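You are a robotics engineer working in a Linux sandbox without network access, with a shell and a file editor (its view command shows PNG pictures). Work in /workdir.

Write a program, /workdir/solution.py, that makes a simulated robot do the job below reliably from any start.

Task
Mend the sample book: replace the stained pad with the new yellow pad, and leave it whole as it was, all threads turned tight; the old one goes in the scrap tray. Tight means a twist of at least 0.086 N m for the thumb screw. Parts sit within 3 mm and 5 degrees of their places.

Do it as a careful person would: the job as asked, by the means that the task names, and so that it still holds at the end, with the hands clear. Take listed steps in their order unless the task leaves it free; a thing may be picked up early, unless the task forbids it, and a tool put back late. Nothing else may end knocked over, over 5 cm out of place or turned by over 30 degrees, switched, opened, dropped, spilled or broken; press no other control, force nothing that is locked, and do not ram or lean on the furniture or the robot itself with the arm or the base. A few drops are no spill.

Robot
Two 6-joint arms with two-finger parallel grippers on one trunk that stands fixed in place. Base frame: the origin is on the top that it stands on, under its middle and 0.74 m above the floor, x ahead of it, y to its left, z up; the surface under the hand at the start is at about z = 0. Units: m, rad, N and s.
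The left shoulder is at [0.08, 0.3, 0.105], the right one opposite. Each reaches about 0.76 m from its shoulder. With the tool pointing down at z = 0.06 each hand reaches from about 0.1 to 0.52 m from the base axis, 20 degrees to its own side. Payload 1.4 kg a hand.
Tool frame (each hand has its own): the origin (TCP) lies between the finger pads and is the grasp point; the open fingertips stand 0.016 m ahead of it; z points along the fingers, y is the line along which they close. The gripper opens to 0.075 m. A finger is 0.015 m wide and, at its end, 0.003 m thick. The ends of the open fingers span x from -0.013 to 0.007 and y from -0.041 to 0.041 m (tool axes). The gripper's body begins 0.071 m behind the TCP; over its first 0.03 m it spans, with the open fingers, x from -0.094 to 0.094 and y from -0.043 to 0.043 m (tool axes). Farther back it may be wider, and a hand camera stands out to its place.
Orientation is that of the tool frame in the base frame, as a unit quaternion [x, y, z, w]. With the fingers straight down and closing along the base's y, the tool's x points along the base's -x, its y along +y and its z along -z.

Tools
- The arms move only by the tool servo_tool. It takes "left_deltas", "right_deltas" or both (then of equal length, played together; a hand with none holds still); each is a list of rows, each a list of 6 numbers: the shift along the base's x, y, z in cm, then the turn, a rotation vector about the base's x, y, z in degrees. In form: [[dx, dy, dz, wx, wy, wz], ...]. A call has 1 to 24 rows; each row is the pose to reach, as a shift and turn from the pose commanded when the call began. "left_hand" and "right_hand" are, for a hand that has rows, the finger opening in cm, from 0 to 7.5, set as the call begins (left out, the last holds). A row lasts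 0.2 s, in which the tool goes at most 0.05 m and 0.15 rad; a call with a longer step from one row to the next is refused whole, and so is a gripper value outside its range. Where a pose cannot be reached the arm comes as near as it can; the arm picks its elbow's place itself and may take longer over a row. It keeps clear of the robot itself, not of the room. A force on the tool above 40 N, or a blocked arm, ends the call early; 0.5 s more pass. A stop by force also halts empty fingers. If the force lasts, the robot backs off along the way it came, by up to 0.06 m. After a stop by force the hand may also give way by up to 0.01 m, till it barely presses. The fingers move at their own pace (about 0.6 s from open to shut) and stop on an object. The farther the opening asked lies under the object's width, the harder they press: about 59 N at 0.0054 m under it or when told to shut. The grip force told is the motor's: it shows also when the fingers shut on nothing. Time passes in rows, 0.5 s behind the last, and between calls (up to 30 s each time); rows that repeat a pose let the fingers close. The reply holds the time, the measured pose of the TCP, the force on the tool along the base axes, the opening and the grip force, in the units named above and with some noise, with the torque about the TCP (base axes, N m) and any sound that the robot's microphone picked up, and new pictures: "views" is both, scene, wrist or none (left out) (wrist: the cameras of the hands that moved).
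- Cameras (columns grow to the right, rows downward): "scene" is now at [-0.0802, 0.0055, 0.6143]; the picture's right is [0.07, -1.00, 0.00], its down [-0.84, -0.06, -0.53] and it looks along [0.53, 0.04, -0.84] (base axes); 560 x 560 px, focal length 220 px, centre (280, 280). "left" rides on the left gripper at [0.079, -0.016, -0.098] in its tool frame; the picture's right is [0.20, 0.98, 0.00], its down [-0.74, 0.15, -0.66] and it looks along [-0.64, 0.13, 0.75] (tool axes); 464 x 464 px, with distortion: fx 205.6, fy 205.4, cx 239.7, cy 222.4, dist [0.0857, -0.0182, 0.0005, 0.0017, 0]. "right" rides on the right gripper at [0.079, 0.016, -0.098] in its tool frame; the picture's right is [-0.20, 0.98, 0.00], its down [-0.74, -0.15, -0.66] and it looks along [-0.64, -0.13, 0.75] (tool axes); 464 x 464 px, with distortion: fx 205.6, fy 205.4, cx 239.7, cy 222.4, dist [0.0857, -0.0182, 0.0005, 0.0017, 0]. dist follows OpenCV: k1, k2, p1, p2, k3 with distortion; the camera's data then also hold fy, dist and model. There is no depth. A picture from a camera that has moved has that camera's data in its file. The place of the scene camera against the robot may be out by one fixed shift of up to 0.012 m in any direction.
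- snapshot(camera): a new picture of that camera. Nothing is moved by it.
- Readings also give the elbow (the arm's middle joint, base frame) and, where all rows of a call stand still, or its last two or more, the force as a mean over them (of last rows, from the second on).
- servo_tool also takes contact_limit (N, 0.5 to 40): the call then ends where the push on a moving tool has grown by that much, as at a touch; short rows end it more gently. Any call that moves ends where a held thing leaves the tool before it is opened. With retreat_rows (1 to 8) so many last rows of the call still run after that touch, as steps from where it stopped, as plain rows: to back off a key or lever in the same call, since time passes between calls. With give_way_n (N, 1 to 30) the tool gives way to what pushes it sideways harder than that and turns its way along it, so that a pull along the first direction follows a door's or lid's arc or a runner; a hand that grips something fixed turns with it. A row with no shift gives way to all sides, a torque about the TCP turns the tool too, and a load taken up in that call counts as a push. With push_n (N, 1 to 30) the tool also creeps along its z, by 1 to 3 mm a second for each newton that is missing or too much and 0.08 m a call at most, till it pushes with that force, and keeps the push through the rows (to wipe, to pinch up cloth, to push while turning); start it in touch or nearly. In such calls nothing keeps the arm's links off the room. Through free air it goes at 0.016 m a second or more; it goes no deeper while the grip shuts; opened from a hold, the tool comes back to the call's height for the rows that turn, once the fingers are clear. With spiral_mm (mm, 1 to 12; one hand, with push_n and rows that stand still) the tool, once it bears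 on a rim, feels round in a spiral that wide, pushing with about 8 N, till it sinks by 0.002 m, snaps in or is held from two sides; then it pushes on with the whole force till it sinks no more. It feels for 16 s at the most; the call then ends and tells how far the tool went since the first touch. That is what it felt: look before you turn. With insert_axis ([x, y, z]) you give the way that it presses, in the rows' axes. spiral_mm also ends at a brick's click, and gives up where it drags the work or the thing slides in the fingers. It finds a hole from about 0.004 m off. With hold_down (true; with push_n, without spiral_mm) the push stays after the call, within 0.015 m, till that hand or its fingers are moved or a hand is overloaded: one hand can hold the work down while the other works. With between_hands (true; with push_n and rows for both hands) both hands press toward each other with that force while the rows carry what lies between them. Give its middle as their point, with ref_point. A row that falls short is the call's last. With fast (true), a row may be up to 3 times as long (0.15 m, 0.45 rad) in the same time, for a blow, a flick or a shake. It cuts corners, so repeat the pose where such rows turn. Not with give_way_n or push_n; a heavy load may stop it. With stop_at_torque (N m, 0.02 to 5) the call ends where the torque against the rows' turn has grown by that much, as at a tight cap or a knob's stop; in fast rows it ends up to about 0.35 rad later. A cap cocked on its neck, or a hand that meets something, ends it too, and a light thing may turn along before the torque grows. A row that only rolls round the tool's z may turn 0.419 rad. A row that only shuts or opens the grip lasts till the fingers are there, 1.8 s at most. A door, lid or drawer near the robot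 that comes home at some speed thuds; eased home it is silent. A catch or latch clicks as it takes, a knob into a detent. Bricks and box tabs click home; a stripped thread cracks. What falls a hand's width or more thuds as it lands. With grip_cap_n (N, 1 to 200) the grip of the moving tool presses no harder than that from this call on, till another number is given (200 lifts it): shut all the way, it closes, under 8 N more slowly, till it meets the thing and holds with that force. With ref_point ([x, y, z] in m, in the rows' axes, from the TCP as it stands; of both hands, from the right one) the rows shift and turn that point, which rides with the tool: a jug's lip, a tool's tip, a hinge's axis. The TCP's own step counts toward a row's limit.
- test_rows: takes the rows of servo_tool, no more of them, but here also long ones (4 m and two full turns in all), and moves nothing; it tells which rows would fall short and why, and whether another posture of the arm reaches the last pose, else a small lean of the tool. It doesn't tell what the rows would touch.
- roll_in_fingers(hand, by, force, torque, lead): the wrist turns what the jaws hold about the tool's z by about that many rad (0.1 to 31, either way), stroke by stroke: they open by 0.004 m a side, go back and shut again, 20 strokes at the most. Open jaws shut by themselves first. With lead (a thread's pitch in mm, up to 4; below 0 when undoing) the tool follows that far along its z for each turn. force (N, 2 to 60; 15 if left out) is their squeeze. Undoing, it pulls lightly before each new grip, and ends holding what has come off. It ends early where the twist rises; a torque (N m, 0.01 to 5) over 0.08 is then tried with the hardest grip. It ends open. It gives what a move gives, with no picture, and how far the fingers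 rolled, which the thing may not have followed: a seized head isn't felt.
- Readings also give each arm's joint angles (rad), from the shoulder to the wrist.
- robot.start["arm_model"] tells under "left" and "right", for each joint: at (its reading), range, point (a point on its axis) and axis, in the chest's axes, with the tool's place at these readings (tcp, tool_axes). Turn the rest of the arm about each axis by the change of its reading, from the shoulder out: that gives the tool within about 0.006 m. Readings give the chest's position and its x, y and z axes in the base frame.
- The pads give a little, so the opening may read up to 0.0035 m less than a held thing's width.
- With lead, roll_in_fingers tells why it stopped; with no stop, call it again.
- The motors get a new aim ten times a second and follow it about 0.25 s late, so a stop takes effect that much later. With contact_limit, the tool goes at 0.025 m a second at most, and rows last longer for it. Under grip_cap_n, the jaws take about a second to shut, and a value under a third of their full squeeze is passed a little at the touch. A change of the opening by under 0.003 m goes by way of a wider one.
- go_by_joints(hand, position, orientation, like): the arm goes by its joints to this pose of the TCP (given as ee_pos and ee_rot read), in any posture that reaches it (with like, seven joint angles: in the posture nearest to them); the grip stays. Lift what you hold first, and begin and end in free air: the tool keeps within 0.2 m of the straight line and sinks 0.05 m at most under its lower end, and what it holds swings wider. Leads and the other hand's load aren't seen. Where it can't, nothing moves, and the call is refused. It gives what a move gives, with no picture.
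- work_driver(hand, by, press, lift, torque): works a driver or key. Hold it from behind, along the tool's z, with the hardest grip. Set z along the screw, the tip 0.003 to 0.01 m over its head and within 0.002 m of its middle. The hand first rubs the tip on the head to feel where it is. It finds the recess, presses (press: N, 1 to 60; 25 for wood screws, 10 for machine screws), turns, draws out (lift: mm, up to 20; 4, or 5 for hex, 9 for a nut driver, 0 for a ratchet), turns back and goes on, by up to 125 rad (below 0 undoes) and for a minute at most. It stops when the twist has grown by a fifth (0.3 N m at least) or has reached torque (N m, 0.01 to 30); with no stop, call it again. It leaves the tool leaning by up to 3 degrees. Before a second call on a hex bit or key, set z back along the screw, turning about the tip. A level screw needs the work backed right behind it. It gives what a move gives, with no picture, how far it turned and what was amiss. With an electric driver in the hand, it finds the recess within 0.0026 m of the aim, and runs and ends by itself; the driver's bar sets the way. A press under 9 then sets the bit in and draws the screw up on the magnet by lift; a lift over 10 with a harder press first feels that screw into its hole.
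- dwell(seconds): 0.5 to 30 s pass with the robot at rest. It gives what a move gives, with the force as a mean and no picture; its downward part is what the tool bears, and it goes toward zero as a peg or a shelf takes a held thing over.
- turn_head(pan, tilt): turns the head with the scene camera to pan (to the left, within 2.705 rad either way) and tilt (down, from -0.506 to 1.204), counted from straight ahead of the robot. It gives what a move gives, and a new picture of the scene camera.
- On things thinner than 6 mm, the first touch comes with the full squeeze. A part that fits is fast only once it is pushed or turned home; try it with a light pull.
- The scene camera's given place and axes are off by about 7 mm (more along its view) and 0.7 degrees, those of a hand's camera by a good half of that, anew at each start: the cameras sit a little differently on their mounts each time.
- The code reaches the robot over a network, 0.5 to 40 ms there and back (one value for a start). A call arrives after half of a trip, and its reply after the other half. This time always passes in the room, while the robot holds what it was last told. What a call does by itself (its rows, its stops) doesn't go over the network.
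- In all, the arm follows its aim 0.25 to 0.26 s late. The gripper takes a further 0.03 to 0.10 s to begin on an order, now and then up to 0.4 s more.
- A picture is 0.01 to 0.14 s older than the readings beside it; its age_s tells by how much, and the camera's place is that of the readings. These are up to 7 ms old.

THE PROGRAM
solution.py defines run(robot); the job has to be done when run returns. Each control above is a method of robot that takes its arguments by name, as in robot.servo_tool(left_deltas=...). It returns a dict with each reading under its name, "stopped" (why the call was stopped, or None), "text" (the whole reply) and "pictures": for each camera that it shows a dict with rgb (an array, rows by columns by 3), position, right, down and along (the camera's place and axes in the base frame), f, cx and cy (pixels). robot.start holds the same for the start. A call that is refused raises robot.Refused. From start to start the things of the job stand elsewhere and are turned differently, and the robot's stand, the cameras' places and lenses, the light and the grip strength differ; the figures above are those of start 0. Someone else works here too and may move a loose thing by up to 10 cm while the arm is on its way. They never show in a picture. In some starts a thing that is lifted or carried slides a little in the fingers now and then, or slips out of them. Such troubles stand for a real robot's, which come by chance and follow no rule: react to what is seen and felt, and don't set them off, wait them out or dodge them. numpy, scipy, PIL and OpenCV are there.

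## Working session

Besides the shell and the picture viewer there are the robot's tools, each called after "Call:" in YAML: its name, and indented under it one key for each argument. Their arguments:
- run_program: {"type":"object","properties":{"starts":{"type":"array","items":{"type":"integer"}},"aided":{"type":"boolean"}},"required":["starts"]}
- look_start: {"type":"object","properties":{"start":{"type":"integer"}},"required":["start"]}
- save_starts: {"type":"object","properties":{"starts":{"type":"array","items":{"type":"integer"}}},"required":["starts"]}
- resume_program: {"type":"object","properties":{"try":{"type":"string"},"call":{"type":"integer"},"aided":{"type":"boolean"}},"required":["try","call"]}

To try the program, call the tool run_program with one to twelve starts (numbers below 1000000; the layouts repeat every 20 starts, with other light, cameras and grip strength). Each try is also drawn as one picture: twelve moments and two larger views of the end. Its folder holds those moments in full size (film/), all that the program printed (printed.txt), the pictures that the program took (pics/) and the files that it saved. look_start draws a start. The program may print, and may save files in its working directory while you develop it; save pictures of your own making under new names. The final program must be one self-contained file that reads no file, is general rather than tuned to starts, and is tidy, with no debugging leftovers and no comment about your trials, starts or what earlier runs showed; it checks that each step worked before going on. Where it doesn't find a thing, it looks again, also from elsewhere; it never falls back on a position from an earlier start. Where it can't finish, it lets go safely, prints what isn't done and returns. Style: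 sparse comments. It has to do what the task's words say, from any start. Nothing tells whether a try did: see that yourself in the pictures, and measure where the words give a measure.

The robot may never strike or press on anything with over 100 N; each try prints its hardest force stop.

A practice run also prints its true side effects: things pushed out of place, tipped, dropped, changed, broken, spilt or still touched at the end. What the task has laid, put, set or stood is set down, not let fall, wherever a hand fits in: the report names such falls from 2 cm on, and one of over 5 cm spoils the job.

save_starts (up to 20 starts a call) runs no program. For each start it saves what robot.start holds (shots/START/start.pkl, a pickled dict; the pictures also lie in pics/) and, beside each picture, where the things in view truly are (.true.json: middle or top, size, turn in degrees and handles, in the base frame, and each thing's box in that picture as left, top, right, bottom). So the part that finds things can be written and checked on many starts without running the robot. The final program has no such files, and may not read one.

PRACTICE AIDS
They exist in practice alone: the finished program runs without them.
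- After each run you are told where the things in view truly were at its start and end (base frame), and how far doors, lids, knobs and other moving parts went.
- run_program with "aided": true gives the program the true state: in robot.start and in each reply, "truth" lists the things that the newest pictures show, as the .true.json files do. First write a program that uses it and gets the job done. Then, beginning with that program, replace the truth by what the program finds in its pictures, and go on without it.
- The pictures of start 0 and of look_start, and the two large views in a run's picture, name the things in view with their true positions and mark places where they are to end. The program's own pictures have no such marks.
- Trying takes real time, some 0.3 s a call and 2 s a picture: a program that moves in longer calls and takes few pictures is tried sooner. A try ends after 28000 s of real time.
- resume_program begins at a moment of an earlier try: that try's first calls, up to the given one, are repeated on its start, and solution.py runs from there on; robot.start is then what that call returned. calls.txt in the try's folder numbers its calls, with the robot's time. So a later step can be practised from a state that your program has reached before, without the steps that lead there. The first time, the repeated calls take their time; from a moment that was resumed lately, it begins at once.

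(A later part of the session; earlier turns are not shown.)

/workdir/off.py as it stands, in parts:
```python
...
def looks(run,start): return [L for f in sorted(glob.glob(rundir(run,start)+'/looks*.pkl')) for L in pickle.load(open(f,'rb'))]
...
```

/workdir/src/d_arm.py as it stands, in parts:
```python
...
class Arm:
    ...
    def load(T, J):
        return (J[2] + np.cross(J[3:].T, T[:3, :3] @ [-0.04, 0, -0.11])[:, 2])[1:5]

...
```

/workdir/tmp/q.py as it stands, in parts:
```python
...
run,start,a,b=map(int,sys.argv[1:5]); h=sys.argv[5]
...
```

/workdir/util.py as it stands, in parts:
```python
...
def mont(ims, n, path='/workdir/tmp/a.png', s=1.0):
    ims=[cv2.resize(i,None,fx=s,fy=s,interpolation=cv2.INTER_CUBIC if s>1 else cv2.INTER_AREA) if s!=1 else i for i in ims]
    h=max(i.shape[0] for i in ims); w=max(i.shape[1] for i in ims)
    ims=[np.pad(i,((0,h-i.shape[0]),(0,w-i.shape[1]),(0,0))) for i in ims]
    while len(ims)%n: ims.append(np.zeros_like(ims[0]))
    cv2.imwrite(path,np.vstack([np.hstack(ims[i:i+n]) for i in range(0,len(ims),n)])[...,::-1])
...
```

```bash
cd /workdir; cat off.py util.py; cat tmp/v.py tmp/s.py tmp/q.py; ls runs | tail -30
```

```text
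"""offline tools on recorded looks"""
import sys; sys.path.insert(0,'/workdir')
from util import *
from f_job import *
def looks(run,start): return [L for f in sorted(glob.glob(rundir(run,start)+'/looks*.pkl')) for L in pickle.load(open(f,'rb'))]
def mkview(L,key='cam'):
    T=L[key]
    v=View(dict(rgb=cv2.imdecode(L['png'],1),f=L['f'][0],fy=L['f'][1],cx=L['centre'][0]+.5,cy=L['centre'][1]+.5,dist=L['dist'],right=T[:3,0],down=T[:3,1],along=T[:3,2],position=T[:3,3]))
    return v
def scene(L):
    bs=[make_board(),make_book(),make_pad('stained pad',np.eye(4)),make_pad('new pad',np.eye(4)),make_cover(np.eye(4)),make_tray(np.eye(4)),*map(Screw,('left thumb screw','right thumb screw'),POSTS,PARKING)]
    for b,p in zip(bs,L['post']): b.pose=p[1]; b.cov=p[2]
    return bs
def wire(v,bodies,X,half,z,col=(0,255,255)):
    c=v.pixel(np.array(X)*MM); x0,y0=(c-half).astype(int)
    im=cv2.warpAffine(v.rgb,np.array([[1/z,0,x0+.5/z-.5],[0,1/z,y0+.5/z-.5]]),(2*half*z,2*half*z),flags=cv2.INTER_CUBIC|cv2.WARP_INVERSE_MAP).clip(0,255).astype(np.uint8)
    for b in bodies:
        eye=carry(inv(b.pose),v.pose[:3,3])
        for s in b.solids:
            front=(s.planes[:,:3]@eye+s.planes[:,3]>0)[s.sides].any(1)
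            for e in s.ends[front]:
                n=int(np.linalg.norm(e[1]-e[0])/.0015)+2
                if n>200: continue
                P=v.pixel(carry(b.pose,np.linspace(e[0],e[1],n)))
                for p in ((P-[x0,y0]+.5)*z-.5):
                    if 0<=p[0]<im.shape[1] and 0<=p[1]<im.shape[0]: cv2.circle(im,tuple(np.round(p*16).astype(int)),12,col,-1,cv2.LINE_AA,4)
    return im
def refit(L,stages=NEAR):
    """repeats a look from its result, with the recorded covariances"""
    v=mkview(L); bs=scene(L); hand=make_hand(v.pose@inv(L['mount']),L['opening'],1.2)
    held=[b for b in bs if b.name==L['held']]
    fit(v,L['cov']+1e-10*np.eye(6),bs+[hand],bs,[hand]+held,0,stages)
    return v,bs,hand
import pickle, cv2, numpy as np, glob, sys
sys.path.insert(0,'/workdir/src')
np.set_printoptions(precision=2,suppress=True,linewidth=170)
U=np.repeat([1000,180/np.pi],3)
def rundir(run,start='*'): return glob.glob(f'/workdir/runs/{run:03d}_*start{start}')[0]
def load(run,start='*'): return pickle.load(open(rundir(run,start)+'/log.pkl','rb'))
def mont(ims, n, path='/workdir/tmp/a.png', s=1.0):
    ims=[cv2.resize(i,None,fx=s,fy=s,interpolation=cv2.INTER_CUBIC if s>1 else cv2.INTER_AREA) if s!=1 else i for i in ims]
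    h=max(i.shape[0] for i in ims); w=max(i.shape[1] for i in ims)
    ims=[np.pad(i,((0,h-i.shape[0]),(0,w-i.shape[1]),(0,0))) for i in ims]
    while len(ims)%n: ims.append(np.zeros_like(ims[0]))
    cv2.imwrite(path,np.vstack([np.hstack(ims[i:i+n]) for i in range(0,len(ims),n)])[...,::-1])
def draw(view, z=2):
    E=view.edges
    im = cv2.resize(view.rgb.astype(np.uint8), None, fx=z, fy=z, interpolation=cv2.INTER_CUBIC)
    for uv, f in zip(view.pixel(E['X']), E['found']):
        cv2.circle(im, tuple(np.round(((uv + .5) * z - .5) * 16).astype(int)), 12, (0, 255, 0) if f else (255, 0, 255), -1, cv2.LINE_AA, 4)
    return im
import sys; sys.path.insert(0,'/workdir')
from off import *
ims=[]; cache={}
for a in sys.argv[1:]:
    run,start,n=map(int,a.split(':'))
    if (run,start) not in cache: cache[run,start]=looks(run,start)
    L=min(cache[run,start],key=lambda L:abs(L['n']-n)); v=mkview(L); bs=scene(L)
    X=L['tool'][:3,3]*1000-[0,0,18]
    b=[b for b in bs if b.name==L['held']] or [min(bs[6:],key=lambda b:np.linalg.norm(b.pose[:3,3]*1000-X))]
    v.rgb=255*(v.rgb/255)**0.7
    ims.append(wire(v,b,X,36,5)); print(L['n'],L['held'],(inv(L['tool'])@b[0].pose)[:3,3]*1000,L['truth'][bs.index(b[0])],b[0].pose[:3,3]*1000,L['truth'][0])
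mont(ims,4)
import sys,re,glob
run=int(sys.argv[1])
for d in sorted(glob.glob(f'/workdir/runs/{run:03d}_*'),key=lambda s:int(s.split('start')[-1])):
    row=[]; na=0; last=0
    for l in open(d+'/notes.txt'):
        if ' above ' in l: na+=1
        m=re.match(r'(\d+) CHECKPOINT (\w+)',l)
        if m:
            row.append(f'{m[2]}:{int(m[1])-last}'+(f'/{na}' if na else '')); na=0; last=int(m[1])
    print(d.split('start')[-1].rjust(3),' '.join(row), f'+{na}' if na else '')
import sys; sys.path.insert(0,'/workdir')
from util import *
run,start,a,b=map(int,sys.argv[1:5]); h=sys.argv[5]
for n,name,kw,r in load(run,start):
    if a<=n<=b and h+'_ee_pos' in r:
        d=kw.get(h+'_deltas')
        print(n,name[:5],np.array(r[h+'_joint angles'])[[0,1,3,4,5,6]].round(3).tolist(),(np.array(r[h+'_ee_pos'])*1000).round(1),np.array(r[h+'_ft_force']).round(),'%.1f'%(r[h+'_gripper_width']*1000),len(d) if d else '',[l[:150] for l in r['text'].split('\n') if not any(l.startswith(p) for p in ('time_s', 'left_', 'right_', 'chest', 'head pan'))][:2])
018_start1
019_start6
020_start1
021_start1
021_start12
021_start13
021_start15
021_start3
021_start4
021_start5
021_start7
021_start8
021_start9
022_start1
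022_start15
022_start5
022_start9
023_start1
024_start0
024_start1
024_start11
024_start13
024_start15
024_start16
024_start18
024_start19
024_start3
024_start5
024_start7
024_start9
```

```bash
cd /workdir; grep -n "CHECKPOINT" runs/024_start11/notes.txt | head -12; awk '/CHECKPOINT old/{f=1} f{print; n++} n>40{exit}' runs/024_start11/notes.txt | cut -c1-220
```

```text
1:0 CHECKPOINT board t=0
6:9 CHECKPOINT begunr t=15
11:19 CHECKPOINT begun t=34
37:112 CHECKPOINT parkedl t=206
64:211 CHECKPOINT parkedr t=394
78:244 CHECKPOINT cover t=443
97:299 CHECKPOINT old t=525
106:316 CHECKPOINT overn t=558
194:736 CHECKPOINT overn t=1000
299:1243 CHECKPOINT overn t=1510
397:1697 CHECKPOINT overn t=1964
469:2056 CHECKPOINT overn t=2345
299 CHECKPOINT old t=525
303 look l [-1.   4.7 92.6] jump [-0.5  0.1  0.   0.1  0.   0. ] book [-0.8 -0.5 -0.  -0.1] w0 work:347/0.74 book:201/0.13 stai:2/1.00 scra:28/0.00 left:32/0.47 righ:22/0.45
304 look l [-1.   4.7 92.6] jump [-0. -0.  0.  0. -0. -0.] book [-0.8 -0.5 -0.  -0.1] w0 work:347/0.73 book:184/0.15 stai:3/0.67 scra:30/0.06 left:32/0.47 righ:24/0.46
307 look l [-59.7 227.   63.9] jump [ 0.1 -0.9  0.  -0.1 -0.1  0. ] book [-0.8 -0.5 -0.  -0.1] w0 work:199/0.87 new :219/0.69 cove:210/0.61
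307 found 0.69 [-60.23 224.59  20.    -0.    -0.     0.06] true ([-60, 225, 25], 0.0, 0)
309 look l [-60.2 227.   40.3] jump [ 0.   0.1 -0.2  0.   0.1  0. ] book [-0.8 -0.5 -0.  -0.1] w0 work:164/0.88 new :242/0.67 cove:194/0.65
311 look l [-60.3 227.   40.3] jump [-0.   0.1 -0.   0.   0.   0. ] book [-0.8 -0.5 -0.  -0.1] w0 work:153/0.90 new :196/0.65 cove:215/0.67
314 look l [-59.4 227.1  75.3] jump [ 0.   0.5  0.5  0.  -0.1  0.2] book [-0.8 -0.5 -0.  -0.1] w0 work:188/0.90 book:8/0.50 new :196/0.67 cove:236/0.54
314 lifted [-59.05 224.48  55.32   0.25  -0.9    0.09] true ([-59, 225, 59], 0.0, 1)
316 CHECKPOINT overn t=558
317 look l [-0.3  2.7 73.1] jump [ 0.1  0.1 -0.7  0.1  0.1 -0.2] book [-0.8 -0.5 -0.  -0.1] w0 work:311/0.82 book:35/0.20 new :197/0.73 scra:1/0.00 left:37/0.49 righ:28/0.64
321 look l [-0.5  2.5 70.5] jump [-0.1  0.3  0.2  0.   0.   0. ] book [-0.8 -0.5 -0.  -0.1] w0 work:311/0.83 book:35/0.23 new :177/0.53 left:37/0.57 righ:28/0.64
324 look l [-0.8  1.6 69.7] jump [-0.1 -0.  -0.1  0.   0.  -0. ] book [-0.8 -0.5 -0.  -0.1] w0 work:308/0.83 book:35/0.23 new :133/0.84 left:38/0.55 righ:27/0.63
324 above [ 0.08 -0.4  15.68 -1.56 -0.03 -0.14] true ([0, -1, 53], 0.0, 2)
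325 pressed [ 0.22 -0.41 14.53 -0.89  0.63 -0.19] true ([0, -1, 53], 0.0, 2)
326 look l [-0.   1.6 69.6] jump [ 0.4  0.2  0.9 -0.1 -0.1  0.1] book [-0.8 -0.5 -0.  -0.1] w0 work:312/0.79 book:35/0.20 new :159/0.62 left:39/0.51 righ:28/0.64
326 down [ 0.67 -0.4  15.54 -2.06  0.53 -0.09] true ([0, -1, 53], 0.0, 2)
327 look l [-0.   1.6 69.6] jump [-0.  0.  0.  0. -0.  0.] book [-0.8 -0.5 -0.  -0.1] w0 work:311/0.80 book:35/0.20 new :150/0.55 left:36/0.56 righ:29/0.66
340 look l [-0.3  1.3 69.6] jump [-0.5 -0.4 -0.8  0.1  0.1 -0.2] book [-0.8 -0.5 -0.  -0.1] w0 work:316/0.82 book:34/0.00 new :132/0.68 scra:1/0.00 left:38/0.63 righ:25/0.44
347 look l [-0.4  1.  69.6] jump [ 0.  -0.4 -0.4 -0.1  0.  -0. ] book [-0.8 -0.5 -0.  -0.1] w0 work:318/0.80 new :110/0.82 left:36/0.64 righ:26/0.58
355 look l [-0.6  0.9 69.6] jump [-0.1 -0.2  0.1 -0.  -0.1  0. ] book [-0.8 -0.5 -0.  -0.1] w0 work:305/0.84 new :126/0.85 left:36/0.53 righ:27/0.41
366 look l [-0.5  0.8 69.6] jump [-0.1 -0.1 -0.2  0.   0.  -0.1] book [-0.8 -0.5 -0.  -0.1] w0 work:309/0.81 new :123/0.66 left:37/0.51 righ:26/0.40
369 above [ 0.63  0.45 15.4  -0.69 -0.41 -0.04] true ([0, 0, 53], 0.0, 2)
370 pressed [ 0.6   0.47 14.58 -0.22 -0.02 -0.03] true ([0, 0, 53], 0.0, 2)
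371 look l [-0.3  0.7 69.6] jump [-0.2 -0.1  0.9 -0.1 -0.1 -0. ] book [-0.8 -0.5 -0.  -0.1] w0 work:303/0.85 new :153/0.74 left:37/0.57 righ:26/0.50
371 down [ 0.49  0.18 15.38 -1.61 -0.04 -0.11] true ([0, 0, 53], 0.0, 2)
372 look l [-0.3  0.7 69.6] jump [-0. -0.  0.  0. -0. -0.] book [-0.8 -0.5 -0.  -0.1] w0 work:305/0.86 new :123/0.70 left:37/0.57 righ:24/0.50
385 look l [ 0.  -0.2 69.8] jump [ 0.5  0.1 -0.9  0.   0.1  0.1] book [-0.8 -0.5 -0.  -0.1] w0 work:298/0.95 new :152/0.80 left:36/0.44 righ:26/0.46
398 look l [-0.2 -0.6 69.7] jump [-0.   0.2  0.   0.   0.   0. ] book [-0.8 -0.5 -0.  -0.1] w0 work:305/0.96 new :119/0.76 left:34/0.56 righ:28/0.39
411 look l [-0.3 -0.8 69.7] jump [ 0.  -0.  -0.1 -0.   0.   0. ] book [-0.8 -0.5 -0.  -0.1] w0 work:299/0.96 new :119/0.78 left:35/0.74 righ:29/0.55
424 look l [-0.2 -0.8 69.7] jump [-0.  -0.2 -0.2 -0.   0.  -0. ] book [-0.8 -0.5 -0.  -0.1] w0 work:294/0.96 new :139/0.76 left:35/0.57 righ:29/0.48
425 above [ 0.15 -0.91 15.87 -0.3  -0.38 -0.16] true ([0, -1, 53], 0.0, 2)
426 pressed [ 0.52 -0.03 14.96  0.44 -0.18 -0.13] true ([0, 0, 53], 0.0, 3)
427 look l [-0.2 -0.9 69.5] jump [ 0.1 -0.1  0.9 -0.1 -0.1 -0. ] book [-0.8 -0.5 -0.  -0.1] w1 work:294/0.96 new :119/0.73 left:36/0.64 righ:29/0.59
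427 down [ 0.53 -0.3  15.78 -0.63 -0.31 -0.13] true ([0, 0, 53], 0.0, 3)
428 look l [-0.2 -0.8 69.5] jump [-0.  0.  0.  0. -0. -0.] book [-0.8 -0.5 -0.  -0.1] w0 work:291/0.96 new :120/0.77 left:35/0.63 righ:29/0.52
441 look l [-0.5 -0.9 69.6] jump [ 0.1  0.5 -0.9  0.1  0.1  0.1] book [-0.8 -0.5 -0.  -0.1] w0 work:281/0.96 new :137/0.79 left:35/0.57 righ:29/0.52
454 look l [-1.1 -1.3 69.7] jump [-0.3 -0.3  0.  -0.   0.  -0. ] book [-0.8 -0.5 -0.  -0.1] w1 work:273/0.96 new :157/0.70 left:35/0.60 righ:29/0.55
454 above [-0.33 -0.11 15.6  -0.85  0.13 -0.18] true ([-1, 0, 53], 0.0, 2)
455 pressed [ 0.09  0.81 14.75  0.08  0.54 -0.21] true ([0, 0, 53], 0.0, 2)
456 look l [-0.5 -1.1 69.5] jump [ 0.  -0.4  0.7 -0.2 -0.1  0. ] book [-0.8 -0.5 -0.  -0.1] w0 work:273/0.98 new :131/0.81 left:34/0.56 righ:29/0.55
```

```bash
cd /workdir; python tmp/q.py 24 11 312 345 left | cut -c1-250; python - <<'E'
import pickle,numpy as np
s=pickle.load(open('/workdir/runs/024_start11/start.pkl','rb'))
print(np.array(s['arm_model']['left']['range']))
E
```

```text
312 servo [0.0, -0.456, 2.374, 1.189, 1.604, -1.621] [225.2 349.4  76.6] [-1.  1. -1.] 51.3 20 ["left joints allow a turn about the tool's z of: [0.349, -4.189]"]
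313 servo [0.002, -0.469, 2.374, 1.189, 1.606, -1.621] [225.9 349.2  79. ] [ 2.  1. -2.] 51.3 4 ["left joints allow a turn about the tool's z of: [0.349, -4.189]"]
315 servo [0.815, 0.155, 1.857, 1.084, 1.588, -0.808] [283.1 113.8  74.8] [-3.  6. -2.] 51.3 20 ["left joints allow a turn about the tool's z of: [1.222, -2.967]"]
316 servo [0.817, 0.155, 1.855, 1.086, 1.59, -0.808] [283.  113.8  75.1] [-2.  3. -2.] 51.3 1 ["left joints allow a turn about the tool's z of: [1.222, -2.967]"]
318 servo [0.817, 0.154, 1.857, 1.082, 1.59, -0.808] [283.2 113.3  74.9] [0. 1. 0.] 51.3 5 ["left joints allow a turn about the tool's z of: [1.222, -2.967]"]
319 servo [0.815, 0.162, 1.857, 1.08, 1.588, -0.806] [283.  113.4  72.4] [-1.  1.  1.] 51.3 2 ["left joints allow a turn about the tool's z of: [1.222, -2.967]"]
320 servo [0.817, 0.164, 1.857, 1.08, 1.588, -0.806] [282.9 113.2  72.3] [-2.  3.  0.] 51.3 2 ["left joints allow a turn about the tool's z of: [1.222, -2.967]"]
322 servo [0.82, 0.168, 1.857, 1.08, 1.597, -0.801] [283.1 113.4  71.5] [-1.  1. -1.] 51.3 2 ["left joints allow a turn about the tool's z of: [1.222, -2.967]"]
323 servo [0.826, 0.168, 1.857, 1.079, 1.599, -0.799] [282.9 112.2  71.7] [ 0.  2. -1.] 51.3 2 ["left joints allow a turn about the tool's z of: [1.222, -2.967]"]
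325 servo [0.824, 0.185, 1.843, 1.093, 1.599, -0.801] [283.3 112.4  70.3] [-4.  4.  6.] 51.3 12 ["left joints allow a turn about the tool's z of: [1.222, -2.967]"]
328 servo [0.829, 0.187, 1.84, 1.096, 1.614, -0.792] [283.6 113.1  71.2] [-1. -0.  0.] 51.3 2 ["left joints allow a turn about the tool's z of: [1.222, -2.967]"]
329 servo [0.834, 0.187, 1.84, 1.098, 1.618, -0.789] [282.9 112.6  71.3] [-1.  1. -1.] 51.3 2 ["left joints allow a turn about the tool's z of: [1.222, -2.967]"]
330 servo [0.838, 0.188, 1.84, 1.1, 1.623, -0.787] [282.7 112.6  71.3] [-1.  2. -2.] 51.3 2 ["left joints allow a turn about the tool's z of: [1.222, -2.967]"]
331 servo [0.841, 0.19, 1.838, 1.1, 1.628, -0.784] [282.7 112.2  71.3] [0. 0. 0.] 51.3 2 ["left joints allow a turn about the tool's z of: [1.222, -2.967]"]
332 servo [0.84, 0.19, 1.838, 1.1, 1.628, -0.784] [282.8 112.5  71.2] [-0.  1.  0.] 51.3 2 ["left joints allow a turn about the tool's z of: [1.222, -2.967]"]
333 servo [0.84, 0.192, 1.836, 1.101, 1.628, -0.785] [283.1 112.6  71.2] [-0. -0.  1.] 51.3 2 ["left joints allow a turn about the tool's z of: [1.222, -2.967]"]
334 servo [0.84, 0.195, 1.833, 1.107, 1.628, -0.784] [282.8 112.5  71.3] [-0.  1.  0.] 51.3 2 ["left joints allow a turn about the tool's z of: [1.222, -2.967]"]
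335 servo [0.84, 0.195, 1.831, 1.107, 1.628, -0.784] [282.8 112.4  71.3] [ 0. -0.  1.] 51.3 2 ["left joints allow a turn about the tool's z of: [1.222, -2.967]"]
336 servo [0.84, 0.197, 1.831, 1.107, 1.628, -0.784] [283.2 112.4  71.1] [ 1. -1.  2.] 51.3 2 ["left joints allow a turn about the tool's z of: [1.222, -2.967]"]
337 servo [0.841, 0.197, 1.831, 1.107, 1.628, -0.784] [282.9 112.1  71.1] [ 1. -0.  2.] 51.3 2 ["left joints allow a turn about the tool's z of: [1.222, -2.967]"]
338 servo [0.84, 0.197, 1.831, 1.107, 1.628, -0.784] [283.2 112.3  71. ] [ 1. -1.  3.] 51.3 2 ["left joints allow a turn about the tool's z of: [1.222, -2.967]"]
339 servo [0.84, 0.201, 1.827, 1.11, 1.628, -0.784] [283.4 112.5  71. ] [ 1. -1.  3.] 51.3 2 ["left joints allow a turn about the tool's z of: [1.222, -2.967]"]
341 servo [0.841, 0.202, 1.826, 1.112, 1.635, -0.782] [283.4 112.5  71.2] [ 1. -1.  2.] 51.3 2 ["left joints allow a turn about the tool's z of: [1.222, -2.967]"]
342 servo [0.846, 0.208, 1.822, 1.115, 1.644, -0.775] [283.3 112.6  71.2] [ 1. -1.  2.] 51.3 2 ["left joints allow a turn about the tool's z of: [1.222, -2.967]"]
343 servo [0.848, 0.208, 1.82, 1.119, 1.644, -0.775] [282.7 112.4  71.1] [-0.  2.  0.] 51.3 2 ["left joints allow a turn about the tool's z of: [1.222, -2.967]"]
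344 servo [0.85, 0.213, 1.817, 1.122, 1.646, -0.775] [282.8 112.2  71.2] [-0.  2. -0.] 51.3 2 ["left joints allow a turn about the tool's z of: [1.222, -2.967]"]
345 servo [0.848, 0.216, 1.812, 1.126, 1.646, -0.773] [283.2 112.2  71.1] [0. 0. 2.] 51.3 2 ["left joints allow a turn about the tool's z of: [1.222, -2.967]"]
[[-2.58309  3.01942]
 [-1.53589  2.05949]
 [ 0.       0.     ]
 [ 0.03491  3.05433]
 [-1.53589  1.53589]
 [ 0.03491  3.10669]
 [-2.05949  2.05949]]
```

```bash
cd /workdir; python - <<'E'
from util import *
ims=[cv2.imread(f'/workdir/runs/024_start11/fit/{n:04d}.jpg')[...,::-1] for n in (304,326)]
mont(ims,2)
E
ls runs/024_start11/ runs/024_start11/film | head -60
```

```text
runs/024_start11/:
calls.txt
film
film.png
fit
hunt4350.jpg
hunt5402.jpg
hunt6225.jpg
hunt6232.jpg
hunt8387.jpg
hunt8394.jpg
hunt8460.jpg
hunt8482.jpg
hunt8529.jpg
log.pkl
looks00.pkl
looks01.pkl
looks02.pkl
looks03.pkl
looks04.pkl
looks05.pkl
looks06.pkl
looks07.pkl
looks08.pkl
looks09.pkl
looks10.pkl
looks11.pkl
looks12.pkl
looks13.pkl
looks14.pkl
notes.txt
pics
printed.txt
solution.py
start.pkl
state_begun.pkl
state_begunr.pkl
state_board.pkl
state_cover.pkl
state_old.pkl
state_overn.pkl
state_parkedl.pkl
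state_parkedr.pkl

runs/024_start11/film:
00_0s.png
01_164s.png
02_406s.png
03_893s.png
04_1665s.png
05_2270s.png
06_3093s.png
07_3799s.png
08_5172s.png
09_7040s.png
10_7804s.png
11_9058s.png
```

View /workdir/tmp/a.png

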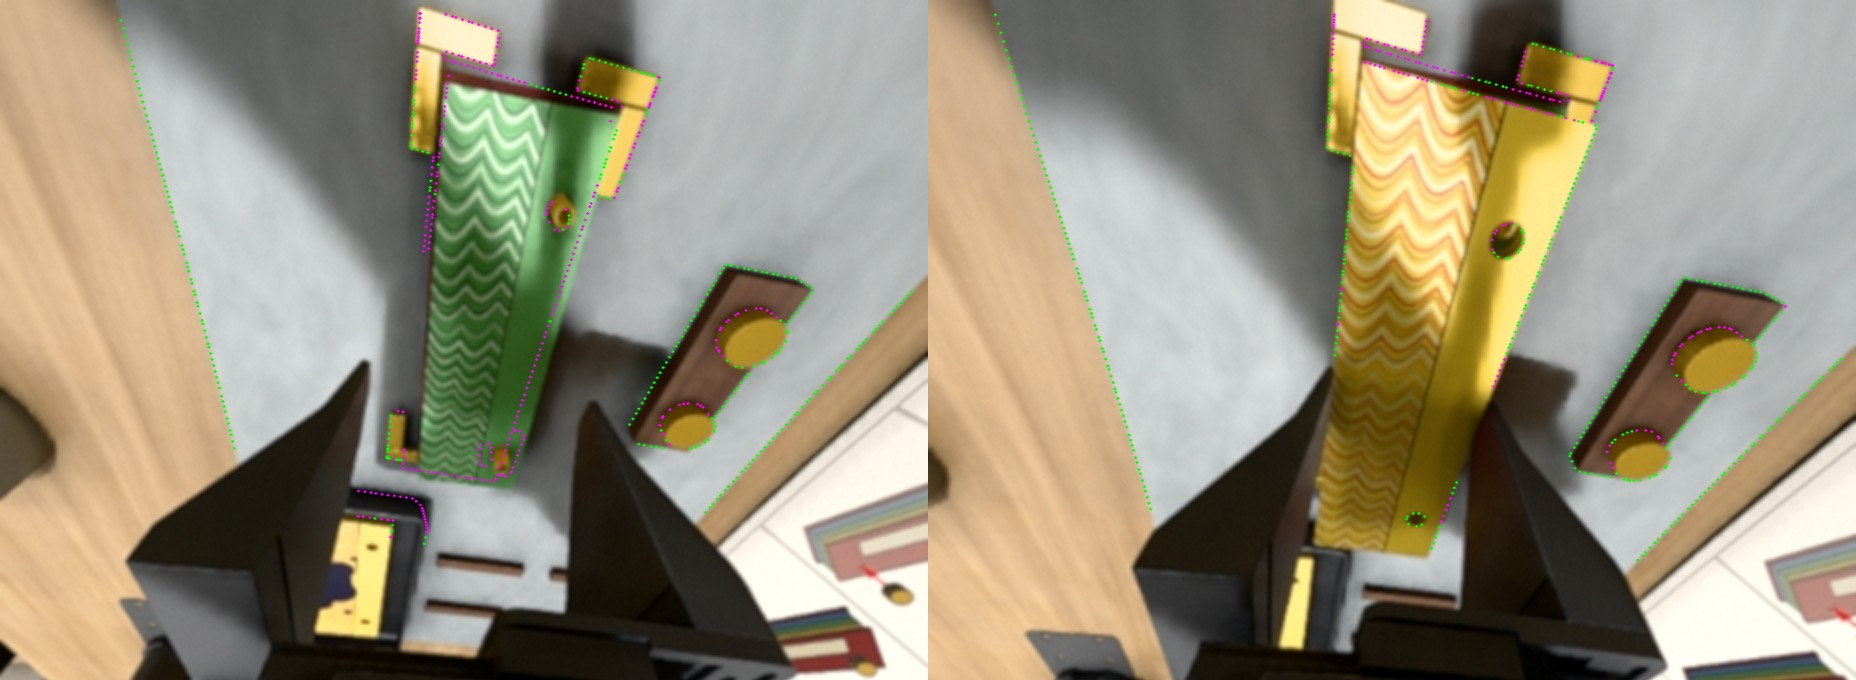

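View /workdir/runs/024_start11/film/03_893s.png

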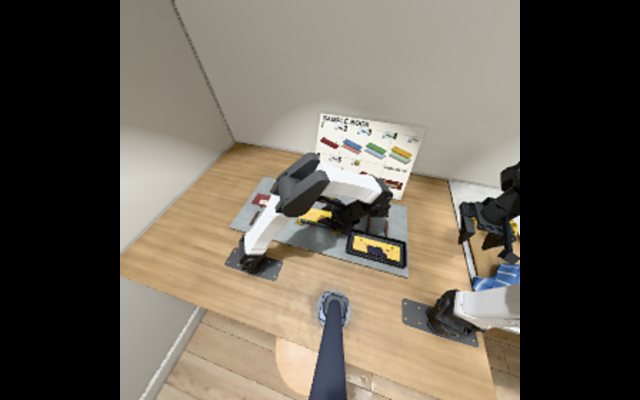

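```bash
cd /workdir; sed -n 60,97p runs/024_start11/notes.txt | cut -c1-220; python - <<'E'
from off import *
Ls=looks(24,11)[:110]
last=None
for L in Ls:
    t=L['truth'][1]
    if t!=last: print(L['n'],t)
    last=t
E
```

```text
204 look l [109.3 -24.   48.4] jump [ 0.2 -0.2  0.  -0.  -0.   0.1] book [-1.2 -0.9 -0.  -0.1] w0 work:339/0.86 book:163/0.76 cove:40/0.65 left:16/0.88
204 down [-2.08 -0.05  1.72  0.94  1.58 -0.81] true ([109, -24, 28], 123.0, 2)
211 look l [109.9 -23.9  61.8] jump [-0.1 -0.1 -0.9  0.   0.1 -0. ] book [-1.2 -1.  -0.  -0.1] w0 work:366/0.88 book:141/0.54 cove:51/1.00 left:11/0.64 righ:32/0.41
211 parked [-1.16 -0.74 -0.28 -0.06 -0.76  0.01] true ([109, -23, 27], 122.0, 0)
211 CHECKPOINT parkedr t=394
217 look l [-0.   3.1 82.2] jump [ 0.2  0.8  0.7  0.  -0.1 -0.1] book [-1.2 -0.9 -0.  -0.1] w0 work:304/0.87 cove:303/0.92 scra:14/0.00 left:35/0.54 righ:26/0.62
217 found 0.92 [-1.17 -0.9  43.    0.    0.   -0.06] true ([-1, -1, 45], 0.0, 0)
219 look l [ 1.   1.2 57.7] jump [ 0.2  0.3 -0.4  0.   0.   0.1] book [-1.2 -0.9 -0.  -0. ] w0 work:301/0.84 cove:324/0.86 scra:5/0.00 left:40/0.50 righ:31/0.77
226 look l [-1.4  1.5 56.6] jump [-0.8 -0.7 -0.2  0.   0.  -0.2] book [-1.2 -0.9 -0.  -0. ] w0 work:302/0.82 cove:322/0.88 left:40/0.65 righ:32/0.66
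228 look l [-1.3  1.5 56.7] jump [-0.2  0.1  0.   0.   0.  -0. ] book [-1.2 -0.7 -0.   0. ] w0 work:308/0.83 cove:278/0.87 left:41/0.73 righ:30/0.70
231 look l [-0.8  1.  66.8] jump [ 0.3 -0.4  0.  -0.  -0.1 -0.1] book [-1.2 -0.7 -0.   0. ] w0 work:304/0.85 cove:280/0.90 left:40/0.68 righ:29/0.62
231 lifted [-0.8  -1.21 53.38 -0.09  0.25 -0.47] true ([0, -1, 55], 0.0, 0)
234 look l [ 30.4 223.9  69.1] jump [ 0.6  0.2  0.9  0.  -0.3  0. ] book [-1.2 -0.7 -0.   0. ] w0 work:277/0.74 book:1/1.00 new :175/0.55 cove:278/0.88
236 look l [ 31.7 225.2  42.8] jump [ 0.  -0.1 -0.2 -0.  -0.  -0. ] book [-1.2 -0.7 -0.   0. ] w1 work:257/0.65 new :159/0.58 cove:279/0.74
239 look l [ 29.3 227.1  33.7] jump [-0.2  0.5  0.2  0.   0.   0.1] book [-1.2 -0.7 -0.   0. ] w0 work:255/0.74 new :153/0.50 cove:280/0.78
239 down [-0.73 -0.14  0.3  -0.04  0.51 -0.06] true ([29, 225, 22], 0.0, 0)
244 look l [ 29.5 226.8  59.7] jump [ 0.  -0.1 -0.2 -0.   0.  -0. ] book [-1.2 -0.7 -0.   0. ] w0 work:272/0.78 new :158/0.56 cove:312/0.92
244 set 0.92 [-0.7  -0.31  0.14  0.17  0.43 -0.16] true ([29, 225, 22], 0.0, 0)
244 CHECKPOINT cover t=443
249 scene tray [ 6. -3.  0.  0.  0.  0.] true ([-55, -225, 23], 0.0, 0)
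253 look r [-0.  -8.5 75.2] jump [ 0.4 -2.1 -2.1 -0.2 -0.1 -0.2] book [-1.2 -0.7 -0.   0. ] w1 work:373/0.77 book:134/0.22 stai:146/0.66 new :17/0.35 cove:37/0.39 left:27/0.70 righ:34/0.71
253 found 0.66 [-1.1  -0.6  34.   -0.    0.    0.04] true ([-1, -1, 39], 0.0, 0)
255 look r [-0.6 -8.  43.6] jump [ 0.9 -0.6 -0.8 -0.1  0.  -0.1] book [-1.2 -0.7 -0.   0. ] w0 work:316/0.76 book:119/0.85 stai:145/0.87 left:24/0.88 righ:44/0.86
261 look r [-2.2 -2.5 54.8] jump [-0.4  1.3  0.4  0.3 -0.1  0.1] book [-1.2 -0.6 -0.   0. ] w0 work:304/0.85 book:155/0.45 stai:165/0.78 new :10/0.30 cove:22/0.00 left:31/0.87 righ:42/0.74
274 look r [-1.2 -6.2 53.3] jump [-0.7 -0.2  0.2 -0.   0.   0. ] book [-1.2 -0.6 -0.   0.1] w0 work:312/0.81 book:116/0.00 stai:128/0.87 new :6/0.33 cove:18/0.00 left:29/0.86 righ:41/0.80
276 look r [-1.4 -7.  52.3] jump [ 0.  -0.6 -0.5 -0.1  0.1 -0. ] book [-1.4 -0.6 -0.   0.1] w0 work:327/0.79 book:108/0.21 stai:98/0.93 cove:17/0.00 left:30/0.87 righ:41/0.88
279 look r [ 9.4  0.7 77.8] jump [ 2.7 -1.7  0.3  0.4 -0.1 -0.4] book [-1.4 -0.6 -0.   0.1] w2 work:292/0.79 book:75/0.02 stai:186/0.70 new :3/1.00 cove:15/0.93 left:27/0.81 righ:36/0.75
279 lifted [10.19  8.27 60.6   4.03 -2.31 -1.29] true ([10, 7, 64], -1.0, 5)
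282 look r [ -57.1 -229.7   73.1] jump [0.3 4.5 2.5 0.2 0.1 0.1] book [-1.4 -0.6 -0.   0.1] w1 work:263/0.78 book:18/0.28 stai:185/0.72 scra:162/0.58
282 tray 0.58 [ -55.01 -224.01   12.     -0.      0.     -0.3 ] true ([-55, -225, 23], 0.0, 0)
283 look r [ -57.  -229.6   73.2] jump [ 0.1  0.   0.1 -0.   0.  -0. ] book [-1.4 -0.6 -0.   0.1] w0 work:265/0.76 book:19/0.26 stai:185/0.72 scra:161/0.58
285 look r [ -56.  -230.5   44.6] jump [-0.5  1.1  0.2  0.1  0.   0.2] book [-1.4 -0.6 -0.   0.1] w0 work:248/0.77 book:6/0.00 stai:189/0.45 scra:187/0.61
289 look r [ -56.4 -232.8   34.6] jump [ 0.   0.1  0.  -0.  -0.   0. ] book [-1.4 -0.6 -0.   0.1] w0 work:234/0.81 stai:190/0.43 scra:183/0.67
289 down [-1.65 -1.98 -1.07 -1.84  0.1  -0.16] true ([-57, -226, 21], -1.0, 1)
294 look r [ -56.  -232.6   60. ] jump [-0.1 -0.5 -0.6 -0.2  0.1  0.1] book [-1.4 -0.6 -0.   0.1] w2 work:252/0.83 book:22/0.09 stai:212/0.75 scra:188/0.53
294 set 0.75 [-1.39 -1.1  -0.2  -0.28 -0.39 -0.19] true ([-57, -226, 21], -1.0, 0)
299 scene tray [ 6. -3.  0.  0.  0.  0.] true ([-55, -225, 23], 0.0, 0)
299 CHECKPOINT old t=525
2 ([0, 0, 29], 0.0, 0)
36 ([0, -1, 29], 0.0, 0)
134 ([-1, -1, 29], 0.0, 0)
279 ([4, 0, 32], 3.0, 2)
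321 ([4, -1, 32], 3.0, 2)
326 ([4, 0, 32], 3.0, 2)
372 ([4, 0, 32], 4.0, 2)
398 ([4, 0, 32], 3.0, 2)
514 ([4, -1, 32], 3.0, 2)
536 ([4, 0, 32], 3.0, 2)
552 ([4, -3, 32], 3.0, 2)
555 ([4, -2, 32], 3.0, 2)
```

```bash
cd /workdir; python - <<'E'
from off import *
import re
# true book pose changes in all starts of run 24, from the log
for s in (0,1,3,5,7,9,11,13,15,16,18,19):
    log=load(24,s)
    last=None; out=[]
    for n,name,kw,r in log:
        T=r.get('truth') or []
        c=[t for t in T if t['name']=='back cover' and 'centre' in t]
        if not c: continue
        c=c[0]; k=(round(c['centre'][2]*1000),c['tilt'])
        if k!=last: out.append(f"{n}:z{k[0]}t{k[1]}"+f"({c['centre'][0]*1000:.0f},{c['centre'][1]*1000:.0f},{c['yaw']+90:.0f})")
        last=k
        if n>1200: break
    print(s,' '.join(out[:22]))
E
```

```text
0 1:z29t0(332,23,0) 491:z31t1(332,23,0) 493:z30t1(332,23,0) 495:z29t0(332,23,0)
1 1:z29t0(332,23,0) 171:z29t1(332,22,0) 172:z29t0(332,22,0) 476:z30t1(333,22,0) 479:z30t0(333,22,0) 480:z29t0(333,22,0) 596:z29t1(332,23,0) 598:z29t0(332,23,0)
3 1:z29t0(332,-27,0) 474:z29t1(332,-27,0) 480:z30t1(332,-27,0) 482:z31t1(333,-27,0) 484:z30t1(332,-27,0) 486:z29t0(332,-27,0) 623:z29t1(332,-27,0) 625:z29t0(332,-27,0)
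5 1:z29t0(282,123,0) 406:z29t1(282,122,0) 408:z29t0(281,122,0) 412:z31t1(282,123,0) 414:z29t0(282,122,0) 538:z29t1(282,123,0) 540:z29t0(282,123,0) 547:z31t1(282,122,0) 549:z29t1(282,123,0) 551:z29t0(282,123,0) 607:z29t1(282,123,0) 608:z29t0(282,123,0)
7 1:z29t0(332,123,0) 528:z29t1(332,122,0) 530:z29t0(331,122,0) 535:z30t1(332,123,0) 537:z29t0(332,123,0)
9 1:z29t0(332,73,0) 391:z29t1(332,72,0) 393:z29t0(331,72,0) 399:z30t1(332,73,0) 403:z29t0(332,73,0) 518:z29t1(332,73,0) 524:z30t1(332,73,0) 528:z29t1(332,73,0) 530:z29t0(332,73,0) 556:z29t1(332,74,0) 557:z29t0(332,74,0) 561:z29t1(332,74,0) 562:z29t0(332,74,0) 566:z29t1(332,74,0) 567:z29t0(332,74,0) 571:z29t1(332,74,0) 572:z29t0(332,74,0) 576:z29t1(331,74,0) 577:z29t0(331,74,0) 581:z29t1(332,74,0) 582:z29t0(332,74,0) 586:z29t1(332,74,0)
11 1:z29t0(282,123,0) 277:z32t2(286,123,3)
13 1:z29t0(332,-27,0) 1009:z30t1(333,-28,0) 1011:z29t0(332,-27,0) 1014:z29t1(332,-27,0) 1018:z30t1(332,-27,0) 1023:z29t0(332,-27,0) 1027:z29t1(332,-26,0) 1028:z29t0(332,-26,0) 1033:z29t1(332,-26,0) 1034:z29t0(332,-26,0) 1039:z29t1(332,-26,0) 1040:z29t0(332,-26,0) 1050:z29t1(332,-26,0) 1051:z29t0(332,-26,0) 1057:z29t1(332,-26,0) 1058:z29t0(332,-26,0) 1062:z29t1(332,-26,0) 1063:z29t0(332,-26,0) 1067:z29t1(332,-26,0) 1068:z29t0(332,-26,0) 1074:z30t1(332,-26,0) 1075:z29t0(332,-26,0)
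15 1:z29t0(282,23,0) 686:z30t1(281,23,0) 688:z29t0(281,22,0) 869:z29t1(282,23,0) 871:z29t0(282,23,0) 878:z30t1(282,23,0) 883:z31t1(282,22,0) 886:z31t2(282,22,0) 888:z32t2(282,23,0) 890:z34t4(281,19,0) 892:z32t2(282,18,1) 895:z31t2(282,17,0)
16 1:z29t0(332,-27,0) 516:z30t0(333,-27,0) 518:z29t0(333,-27,0)
18 1:z29t0(282,123,0) 382:z30t1(282,123,0) 384:z29t0(282,122,0)
19 1:z29t0(332,73,0) 399:z29t1(331,72,0) 402:z31t1(332,72,0) 404:z29t1(332,72,0) 406:z29t0(332,72,0) 440:z29t1(332,73,0) 441:z29t0(332,73,0) 451:z29t1(332,74,0) 452:z29t0(332,74,0) 569:z30t1(332,72,0) 571:z32t1(332,72,0) 574:z31t2(332,72,0) 575:z32t2(332,73,0) 581:z31t2(332,72,0) 582:z30t1(331,72,0) 583:z29t0(331,72,0) 621:z30t0(332,72,0) 623:z29t1(332,72,0) 627:z30t1(332,72,0) 633:z29t0(332,72,0)
```

```bash
cd /workdir; python tmp/q.py 24 11 250 282 right | cut -c1-130; cat tmp/cm.py; cat tmp/cm2.py
```

```text
250 servo [0.974, 0.4, 1.407, 1.166, 1.555, -0.07] [270.    7.6 105.6] [-3. -6. -4.] 75.1 20 ["right joints allow a turn about the
251 servo [1.117, 0.929, 0.527, 1.454, 1.525, -0.325] [277.6 130.8 106.9] [-5. -9. -3.] 75.1 12 ["right joints allow a turn about 
252 servo [1.126, 0.942, 0.585, 1.447, 1.524, -0.325] [269.7 125.6  86. ] [-1. -4. -1.] 75.1 7 ["right joints allow a turn about t
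254 servo [1.127, 0.946, 0.705, 1.349, 1.522, -0.325] [269.1 127.4  55. ] [ 5. 11.  2.] 75.1 10 ["right joints allow a turn about 
256 servo [1.129, 0.935, 0.7, 1.346, 1.52, -0.328] [269.5 130.   61.5] [-2. -3. -2.] 75.1 2 ["right joints allow a turn about the 
257 servo [1.134, 0.937, 0.696, 1.354, 1.522, -0.326] [266.5 129.8  61.3] [4. 9. 2.] 75.1 2 ["right joints allow a turn about the 
258 servo [1.134, 0.934, 0.693, 1.353, 1.522, -0.326] [267.1 130.9  63.6] [-3. -6. -2.] 75.1 2 ["right joints allow a turn about t
259 servo [1.134, 0.934, 0.691, 1.353, 1.522, -0.326] [267.6 131.1  64.5] [-4. -8. -4.] 75.1 2 ["right joints allow a turn about t
260 servo [1.134, 0.935, 0.681, 1.36, 1.52, -0.326] [267.7 131.3  66.1] [4. 8. 3.] 75.1 2 ["right joints allow a turn about the to
262 servo [1.131, 0.932, 0.679, 1.365, 1.52, -0.326] [268.2 130.1  68.4] [-4. -8. -2.] 75.1 2 ["right joints allow a turn about th
263 servo [1.131, 0.937, 0.679, 1.37, 1.522, -0.326] [268.  128.8  65.4] [2. 6. 3.] 75.1 2 ["right joints allow a turn about the t
264 servo [1.129, 0.934, 0.686, 1.367, 1.522, -0.326] [268.5 128.1  65.6] [-5. -8. -4.] 75.1 2 ["right joints allow a turn about t
265 servo [1.127, 0.939, 0.681, 1.365, 1.522, -0.326] [269.7 128.4  64.8] [3. 6. 2.] 75.1 2 ["right joints allow a turn about the 
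266 servo [1.127, 0.932, 0.656, 1.374, 1.522, -0.326] [271.6 131.   73.8] [-5. -9. -2.] 75.1 2 ["right joints allow a turn about t
267 servo [1.124, 0.962, 0.621, 1.395, 1.522, -0.328] [273.4 130.7  68.9] [-3. -8. -2.] 75.1 2 ["right joints allow a turn about t
268 servo [1.124, 0.972, 0.597, 1.422, 1.522, -0.328] [272.  128.   69.3] [-5. -9. -2.] 75.1 2 ["right joints allow a turn about t
269 servo [1.126, 0.979, 0.581, 1.433, 1.522, -0.328] [271.3 128.9  70.4] [-1. -2.  0.] 75.1 2 ["right joints allow a turn about t
270 servo [1.127, 0.977, 0.597, 1.429, 1.522, -0.328] [269.3 127.4  68. ] [-4. -8. -2.] 75.1 2 ["right joints allow a turn about t
271 servo [1.129, 0.991, 0.572, 1.435, 1.522, -0.328] [270.  129.9  66.9] [-4. -8. -3.] 75.1 2 ["right joints allow a turn about t
272 servo [1.129, 1.002, 0.576, 1.447, 1.522, -0.328] [268.4 126.4  61.6] [4. 6. 3.] 75.1 2 ["right joints allow a turn about the 
273 servo [1.129, 0.995, 0.579, 1.44, 1.522, -0.328] [269.  127.8  63.9] [4. 8. 2.] 75.1 2 ["right joints allow a turn about the t
275 servo [1.127, 0.995, 0.583, 1.438, 1.522, -0.328] [269.5 127.4  63.5] [3. 6. 2.] 51.5 1 ["right joints allow a turn about the 
277 servo [1.121, 0.983, 0.527, 1.454, 1.536, -0.316] [276.7 130.1  82.2] [-1. -3. -2.] 51.5 14 ["right joints allow a turn about 
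278 servo [1.121, 0.981, 0.501, 1.45, 1.539, -0.314] [279.7 134.8  89.6] [3. 6. 1.] 51.5 5 ["right joints allow a turn about the t
280 servo [0.984, 0.045, 1.944, 1.033, 1.527, -0.466] [219.7 -82.6  79.7] [2. 5. 0.] 51.5 20 ["right joints allow a turn about the
281 servo [0.962, -0.002, 2.002, 1.035, 1.527, -0.496] [216.6 -99.   78. ] [ 1.  1. -1.] 51.5 6 ["right joints allow a turn about 
import sys; sys.path.insert(0,'/workdir')
from off import *
run,st,a,b=map(int,sys.argv[1:5]); h=sys.argv[5]
S=pickle.load(open(rundir(run,st)+'/start.pkl','rb')); c=Chain(S,h)
def told(r): return frame(Rotation.from_quat(r[h+'_ee_rot']).as_matrix(),r[h+'_ee_pos'])
def ik(T,q):
    q=q.copy()
    for _ in range(30):
        P,J=c.forward(q); q+=np.linalg.solve(J.T@J+1e-7*np.eye(6),J.T@gap(T,P)).clip(-.2,.2)
    return q
aim=told(S)
for n,name,kw,r in load(run,st):
    if h+'_ee_pos' not in r: continue
    q=np.array(r[h+'_joint angles'])[JOINTS]; d=kw.get(h+'_deltas')
    if d:
        rows=[moved(aim,np.array(x)/np.repeat([100,1/DEG],3)) for x in d]; aim=rows[-1]
        if a<=n<=b: print(n,q.round(3).tolist(),'cmd-q',((ik(aim,q)-q)*1000).round().astype(int),'pulse',((ik(rows[0],q)-pq)*1000).round().astype(int) if len(d)==2 else '', 'S' if 'short by' in r['text'] else '')
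        if r['stopped']: aim=told(r)
    pq=q
import sys; sys.path.insert(0,'/workdir')
from off import *
run,st=map(int,sys.argv[1:3]); h=sys.argv[3]; k=int(sys.argv[4])
S=pickle.load(open(rundir(run,st)+'/start.pkl','rb')); c=Chain(S,h)
def told(r): return frame(Rotation.from_quat(r[h+'_ee_rot']).as_matrix(),r[h+'_ee_pos'])
aim=told(S); buf=[]
for n,name,kw,r in load(run,st):
    if h+'_ee_pos' not in r: continue
    d=kw.get(h+'_deltas')
    if r['stopped']: print(n,'STOP',h if d else 'other',r['stopped'][:150])
    if d:
        rows=[moved(aim,np.array(x)/np.repeat([100,1/DEG],3)) for x in d]; aim=rows[-1]
        buf.append(gap(aim,told(r))*U)
        if len(buf)==k: print(n,np.median(buf,0).round(1)); buf=[]
        if r['stopped']: aim=told(r)
```

```bash
cd /workdir; python tmp/s.py 24 | cut -c1-230; cat tmp/e.py; python tmp/e.py 24 | cut -c1-200
```

```text
  0 board:0 begunr:8 begun:10 parkedl:121/1 parkedr:137/3 cover:25 old:33 overn:17 stacked:41/1 overc:25 covered:25/1 overl:37 inl:16/1 tightl:79 overr:19 overr:191/5 overr:209/6 overr:220/6 overr:201/5 overr:916/19 overr:138/6 ov
  1 board:0 begunr:8 begun:10 parkedl:98/1 parkedr:144/1 cover:43 old:44 overn:20 stacked:35/1 overc:17 covered:22/1 overl:18 inl:21/1 tightl:75 overr:26 inr:29/1 tightr:88 
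  3 board:0 begunr:8 begun:9 parkedl:156/1 parkedr:110/1 cover:32 old:43 overn:16 stacked:26/1 overc:19 covered:17/1 overl:32 inl:18/1 tightl:80 overr:33 inr:38/1 tightr:73 
  5 board:0 begunr:9 begun:10 parkedl:96/1 parkedr:94/1 cover:33 old:57 overn:20 stacked:15/1 overc:20 covered:11/1 overl:20 inl:31/1 tightl:74 overr:21 inr:40/1 tightr:69 
  7 board:0 begunr:9 begun:10 parkedl:130/1 parkedr:167/1 cover:37 old:48 overn:19 stacked:28/1 overc:17 covered:25/1 overl:20 inl:29/1 tightl:95 overr:27 overr:423/7 overr:998/13 
  9 board:0 begunr:8 begun:10 parkedl:105/1 parkedr:98/1 cover:29 old:37 overn:17 stacked:14/1 overc:18 covered:31/1 overl:19 inl:17/1 tightl:72 overr:30 inr:25/1 tightr:71 
 11 board:0 begunr:9 begun:10 parkedl:93/1 parkedr:99/1 cover:33 old:55 overn:17 overn:420/9 overn:507/11 overn:454/10 overn:359/7 overn:555/13 overn:721/13 overn:566/11 overn:474/7 overn:423/10 overn:356/7 overn:276/9 overn:377/6
 13 board:0 begunr:8 begun:9 parkedl:105/1 parkedr:689/14 cover:38 old:44 overn:17 stacked:20/1 overc:14 covered:26/1 overl:22 inl:31/1 tightl:76 overr:27 inr:24/1 tightr:70 
 15 board:0 begunr:8 begun:9 parkedl:100/1 parkedr:166/1 cover:35 old:42 overn:22 stacked:14/1 overc:16 covered:19/1 overl:240/3 inl:19/1 tightl:79 overr:30 inr:172/2 inr:22 
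 16 board:0 begunr:8 begun:9 parkedl:143/1 parkedr:139/1 cover:28 old:43 overn:17 stacked:22/1 overc:24 covered:37/1 overl:22 inl:28/1 tightl:76 overr:28 inr:30/1 tightr:81 
 18 board:0 begunr:9 begun:10 parkedl:90/1 parkedr:94/1 cover:30 old:45 overn:17 stacked:19/1 overc:13 covered:25/1 overl:20 inl:14/1 tightl:77 overr:833/18 inr:16/1 tightr:68 
 19 board:0 begunr:8 begun:10 parkedl:101/1 parkedr:104/1 cover:31 old:35 overn:15 stacked:14/1 overc:17 covered:28/1 overl:23 inl:20/1 tightl:93 overr:37 inr:97/2 tightr:89 
import sys; sys.path.insert(0,'/workdir')
from off import *
import collections
run=int(sys.argv[1]); H=dict(zip(range(8),[0,0,4.5,4.5,2,0,2.5,2.5])); C=collections.defaultdict(list)
for d in sorted(glob.glob(f'/workdir/runs/{run:03d}_*'),key=lambda s:int(s.split('start')[-1])):
    st=int(d.split('start')[-1]); LK=looks(run,st); prev=None; per=collections.defaultdict(list)
    for L in LK[8:]:
        names=[p[0] for p in L['post']]; tb=L['truth'][0]
        if not tb: continue
        off=np.array(tb[0])-[25,0,12]
        near=np.linalg.norm(L['tool'][:2,3])<.07
        if L['truth'][1] and near: per['book '+L['arm'][0]+' '+(L['held'] or '-')[-5:]].append(L['post'][1][1][:3,3]*1000-(np.array(L['truth'][1][0])-off)*[1,1,0])
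        if L['held']:
            i=names.index(L['held']); t=L['truth'][i]
            if not t: continue
            true=np.array(t[0])-off; e=(L['post'][i][1]@[0,0,H[i]*MM,1])[:3]*1000-true
            per[L['held'][-5:]+' '+L['arm'][0]+(' book' if near else ' away')].append(e)
            rel=(inv(L['tool'])@np.r_[true*MM,1])[:3]*1000
            if prev and prev[0]==L['held'] and np.linalg.norm(rel-prev[1])>2.2: print(st,L['n'],'slide',L['held'],(rel-prev[1]).round(1),'tilt',t[2],'est err',e.round(1),'seen %.2f'%L['post'][i][4])
            prev=(L['held'],rel)
        else: prev=None
    for k,v in per.items(): C[k].append(np.mean(v,0))
for k in sorted(C): v=np.array(C[k]); print(k.ljust(16),len(v),'mean',np.median(v,0),'sd',v.std(0))
5 355 slide cover [-0.1  0.1  3.3] tilt 0 est err [-0.4  0.8  0.3] seen 0.77
9 337 slide cover [ 0.3 -0.2  5.1] tilt 0 est err [-0.   1.2  2.2] seen 0.51
11 7192 slide new pad [-1.4 -0.8  4.4] tilt 2 est err [-0.2  0.4  4.5] seen 0.62
15 313 slide cover [-0.1  0.1  2.4] tilt 0 est err [ 0.  -0.2  0.7] seen 0.72
book l -         12 mean [-0.36  0.26 -0.  ] sd [1.33 1.46 0.  ]
book l cover     12 mean [-0.14 -0.1  -0.  ] sd [0.27 0.36 0.  ]
book l screw     12 mean [-0.35  0.46  0.1 ] sd [0.26 0.41 0.2 ]
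book l w pad     12 mean [-0.11  0.04 -0.  ] sd [1.68 1.44 0.  ]
book r -         12 mean [-0.23  0.09 -0.  ] sd [0.2  0.41 0.  ]
book r d pad     12 mean [-0.36  0.08 -0.  ] sd [1.43 0.36 0.  ]
book r screw     4 mean [-0.17  0.09  0.06] sd [0.17 0.15 0.04]
cover l away     12 mean [-0.14 -0.12  0.01] sd [0.13 0.18 0.16]
cover l book     12 mean [-0.22  0.27  0.37] sd [0.19 0.24 0.28]
d pad r away     12 mean [-0.43  0.26  0.2 ] sd [0.24 0.3  0.44]
d pad r book     12 mean [0.02 0.35 0.34] sd [0.27 0.4  0.34]
screw l away     12 mean [ 0.22  0.71 -0.02] sd [0.71 1.56 2.11]
screw l book     12 mean [ 0.04  0.15 -0.11] sd [0.89 0.32 1.39]
screw r away     7 mean [ 0.49 -0.04 -0.02] sd [1.59 1.11 2.09]
screw r book     4 mean [-0.13  0.23  0.03] sd [0.04 0.17 0.09]
w pad l away     12 mean [-0.17 -0.18  0.54] sd [0.26 0.35 0.25]
w pad l book     12 mean [-0.29  0.2   0.7 ] sd [0.22 0.23 0.19]
```

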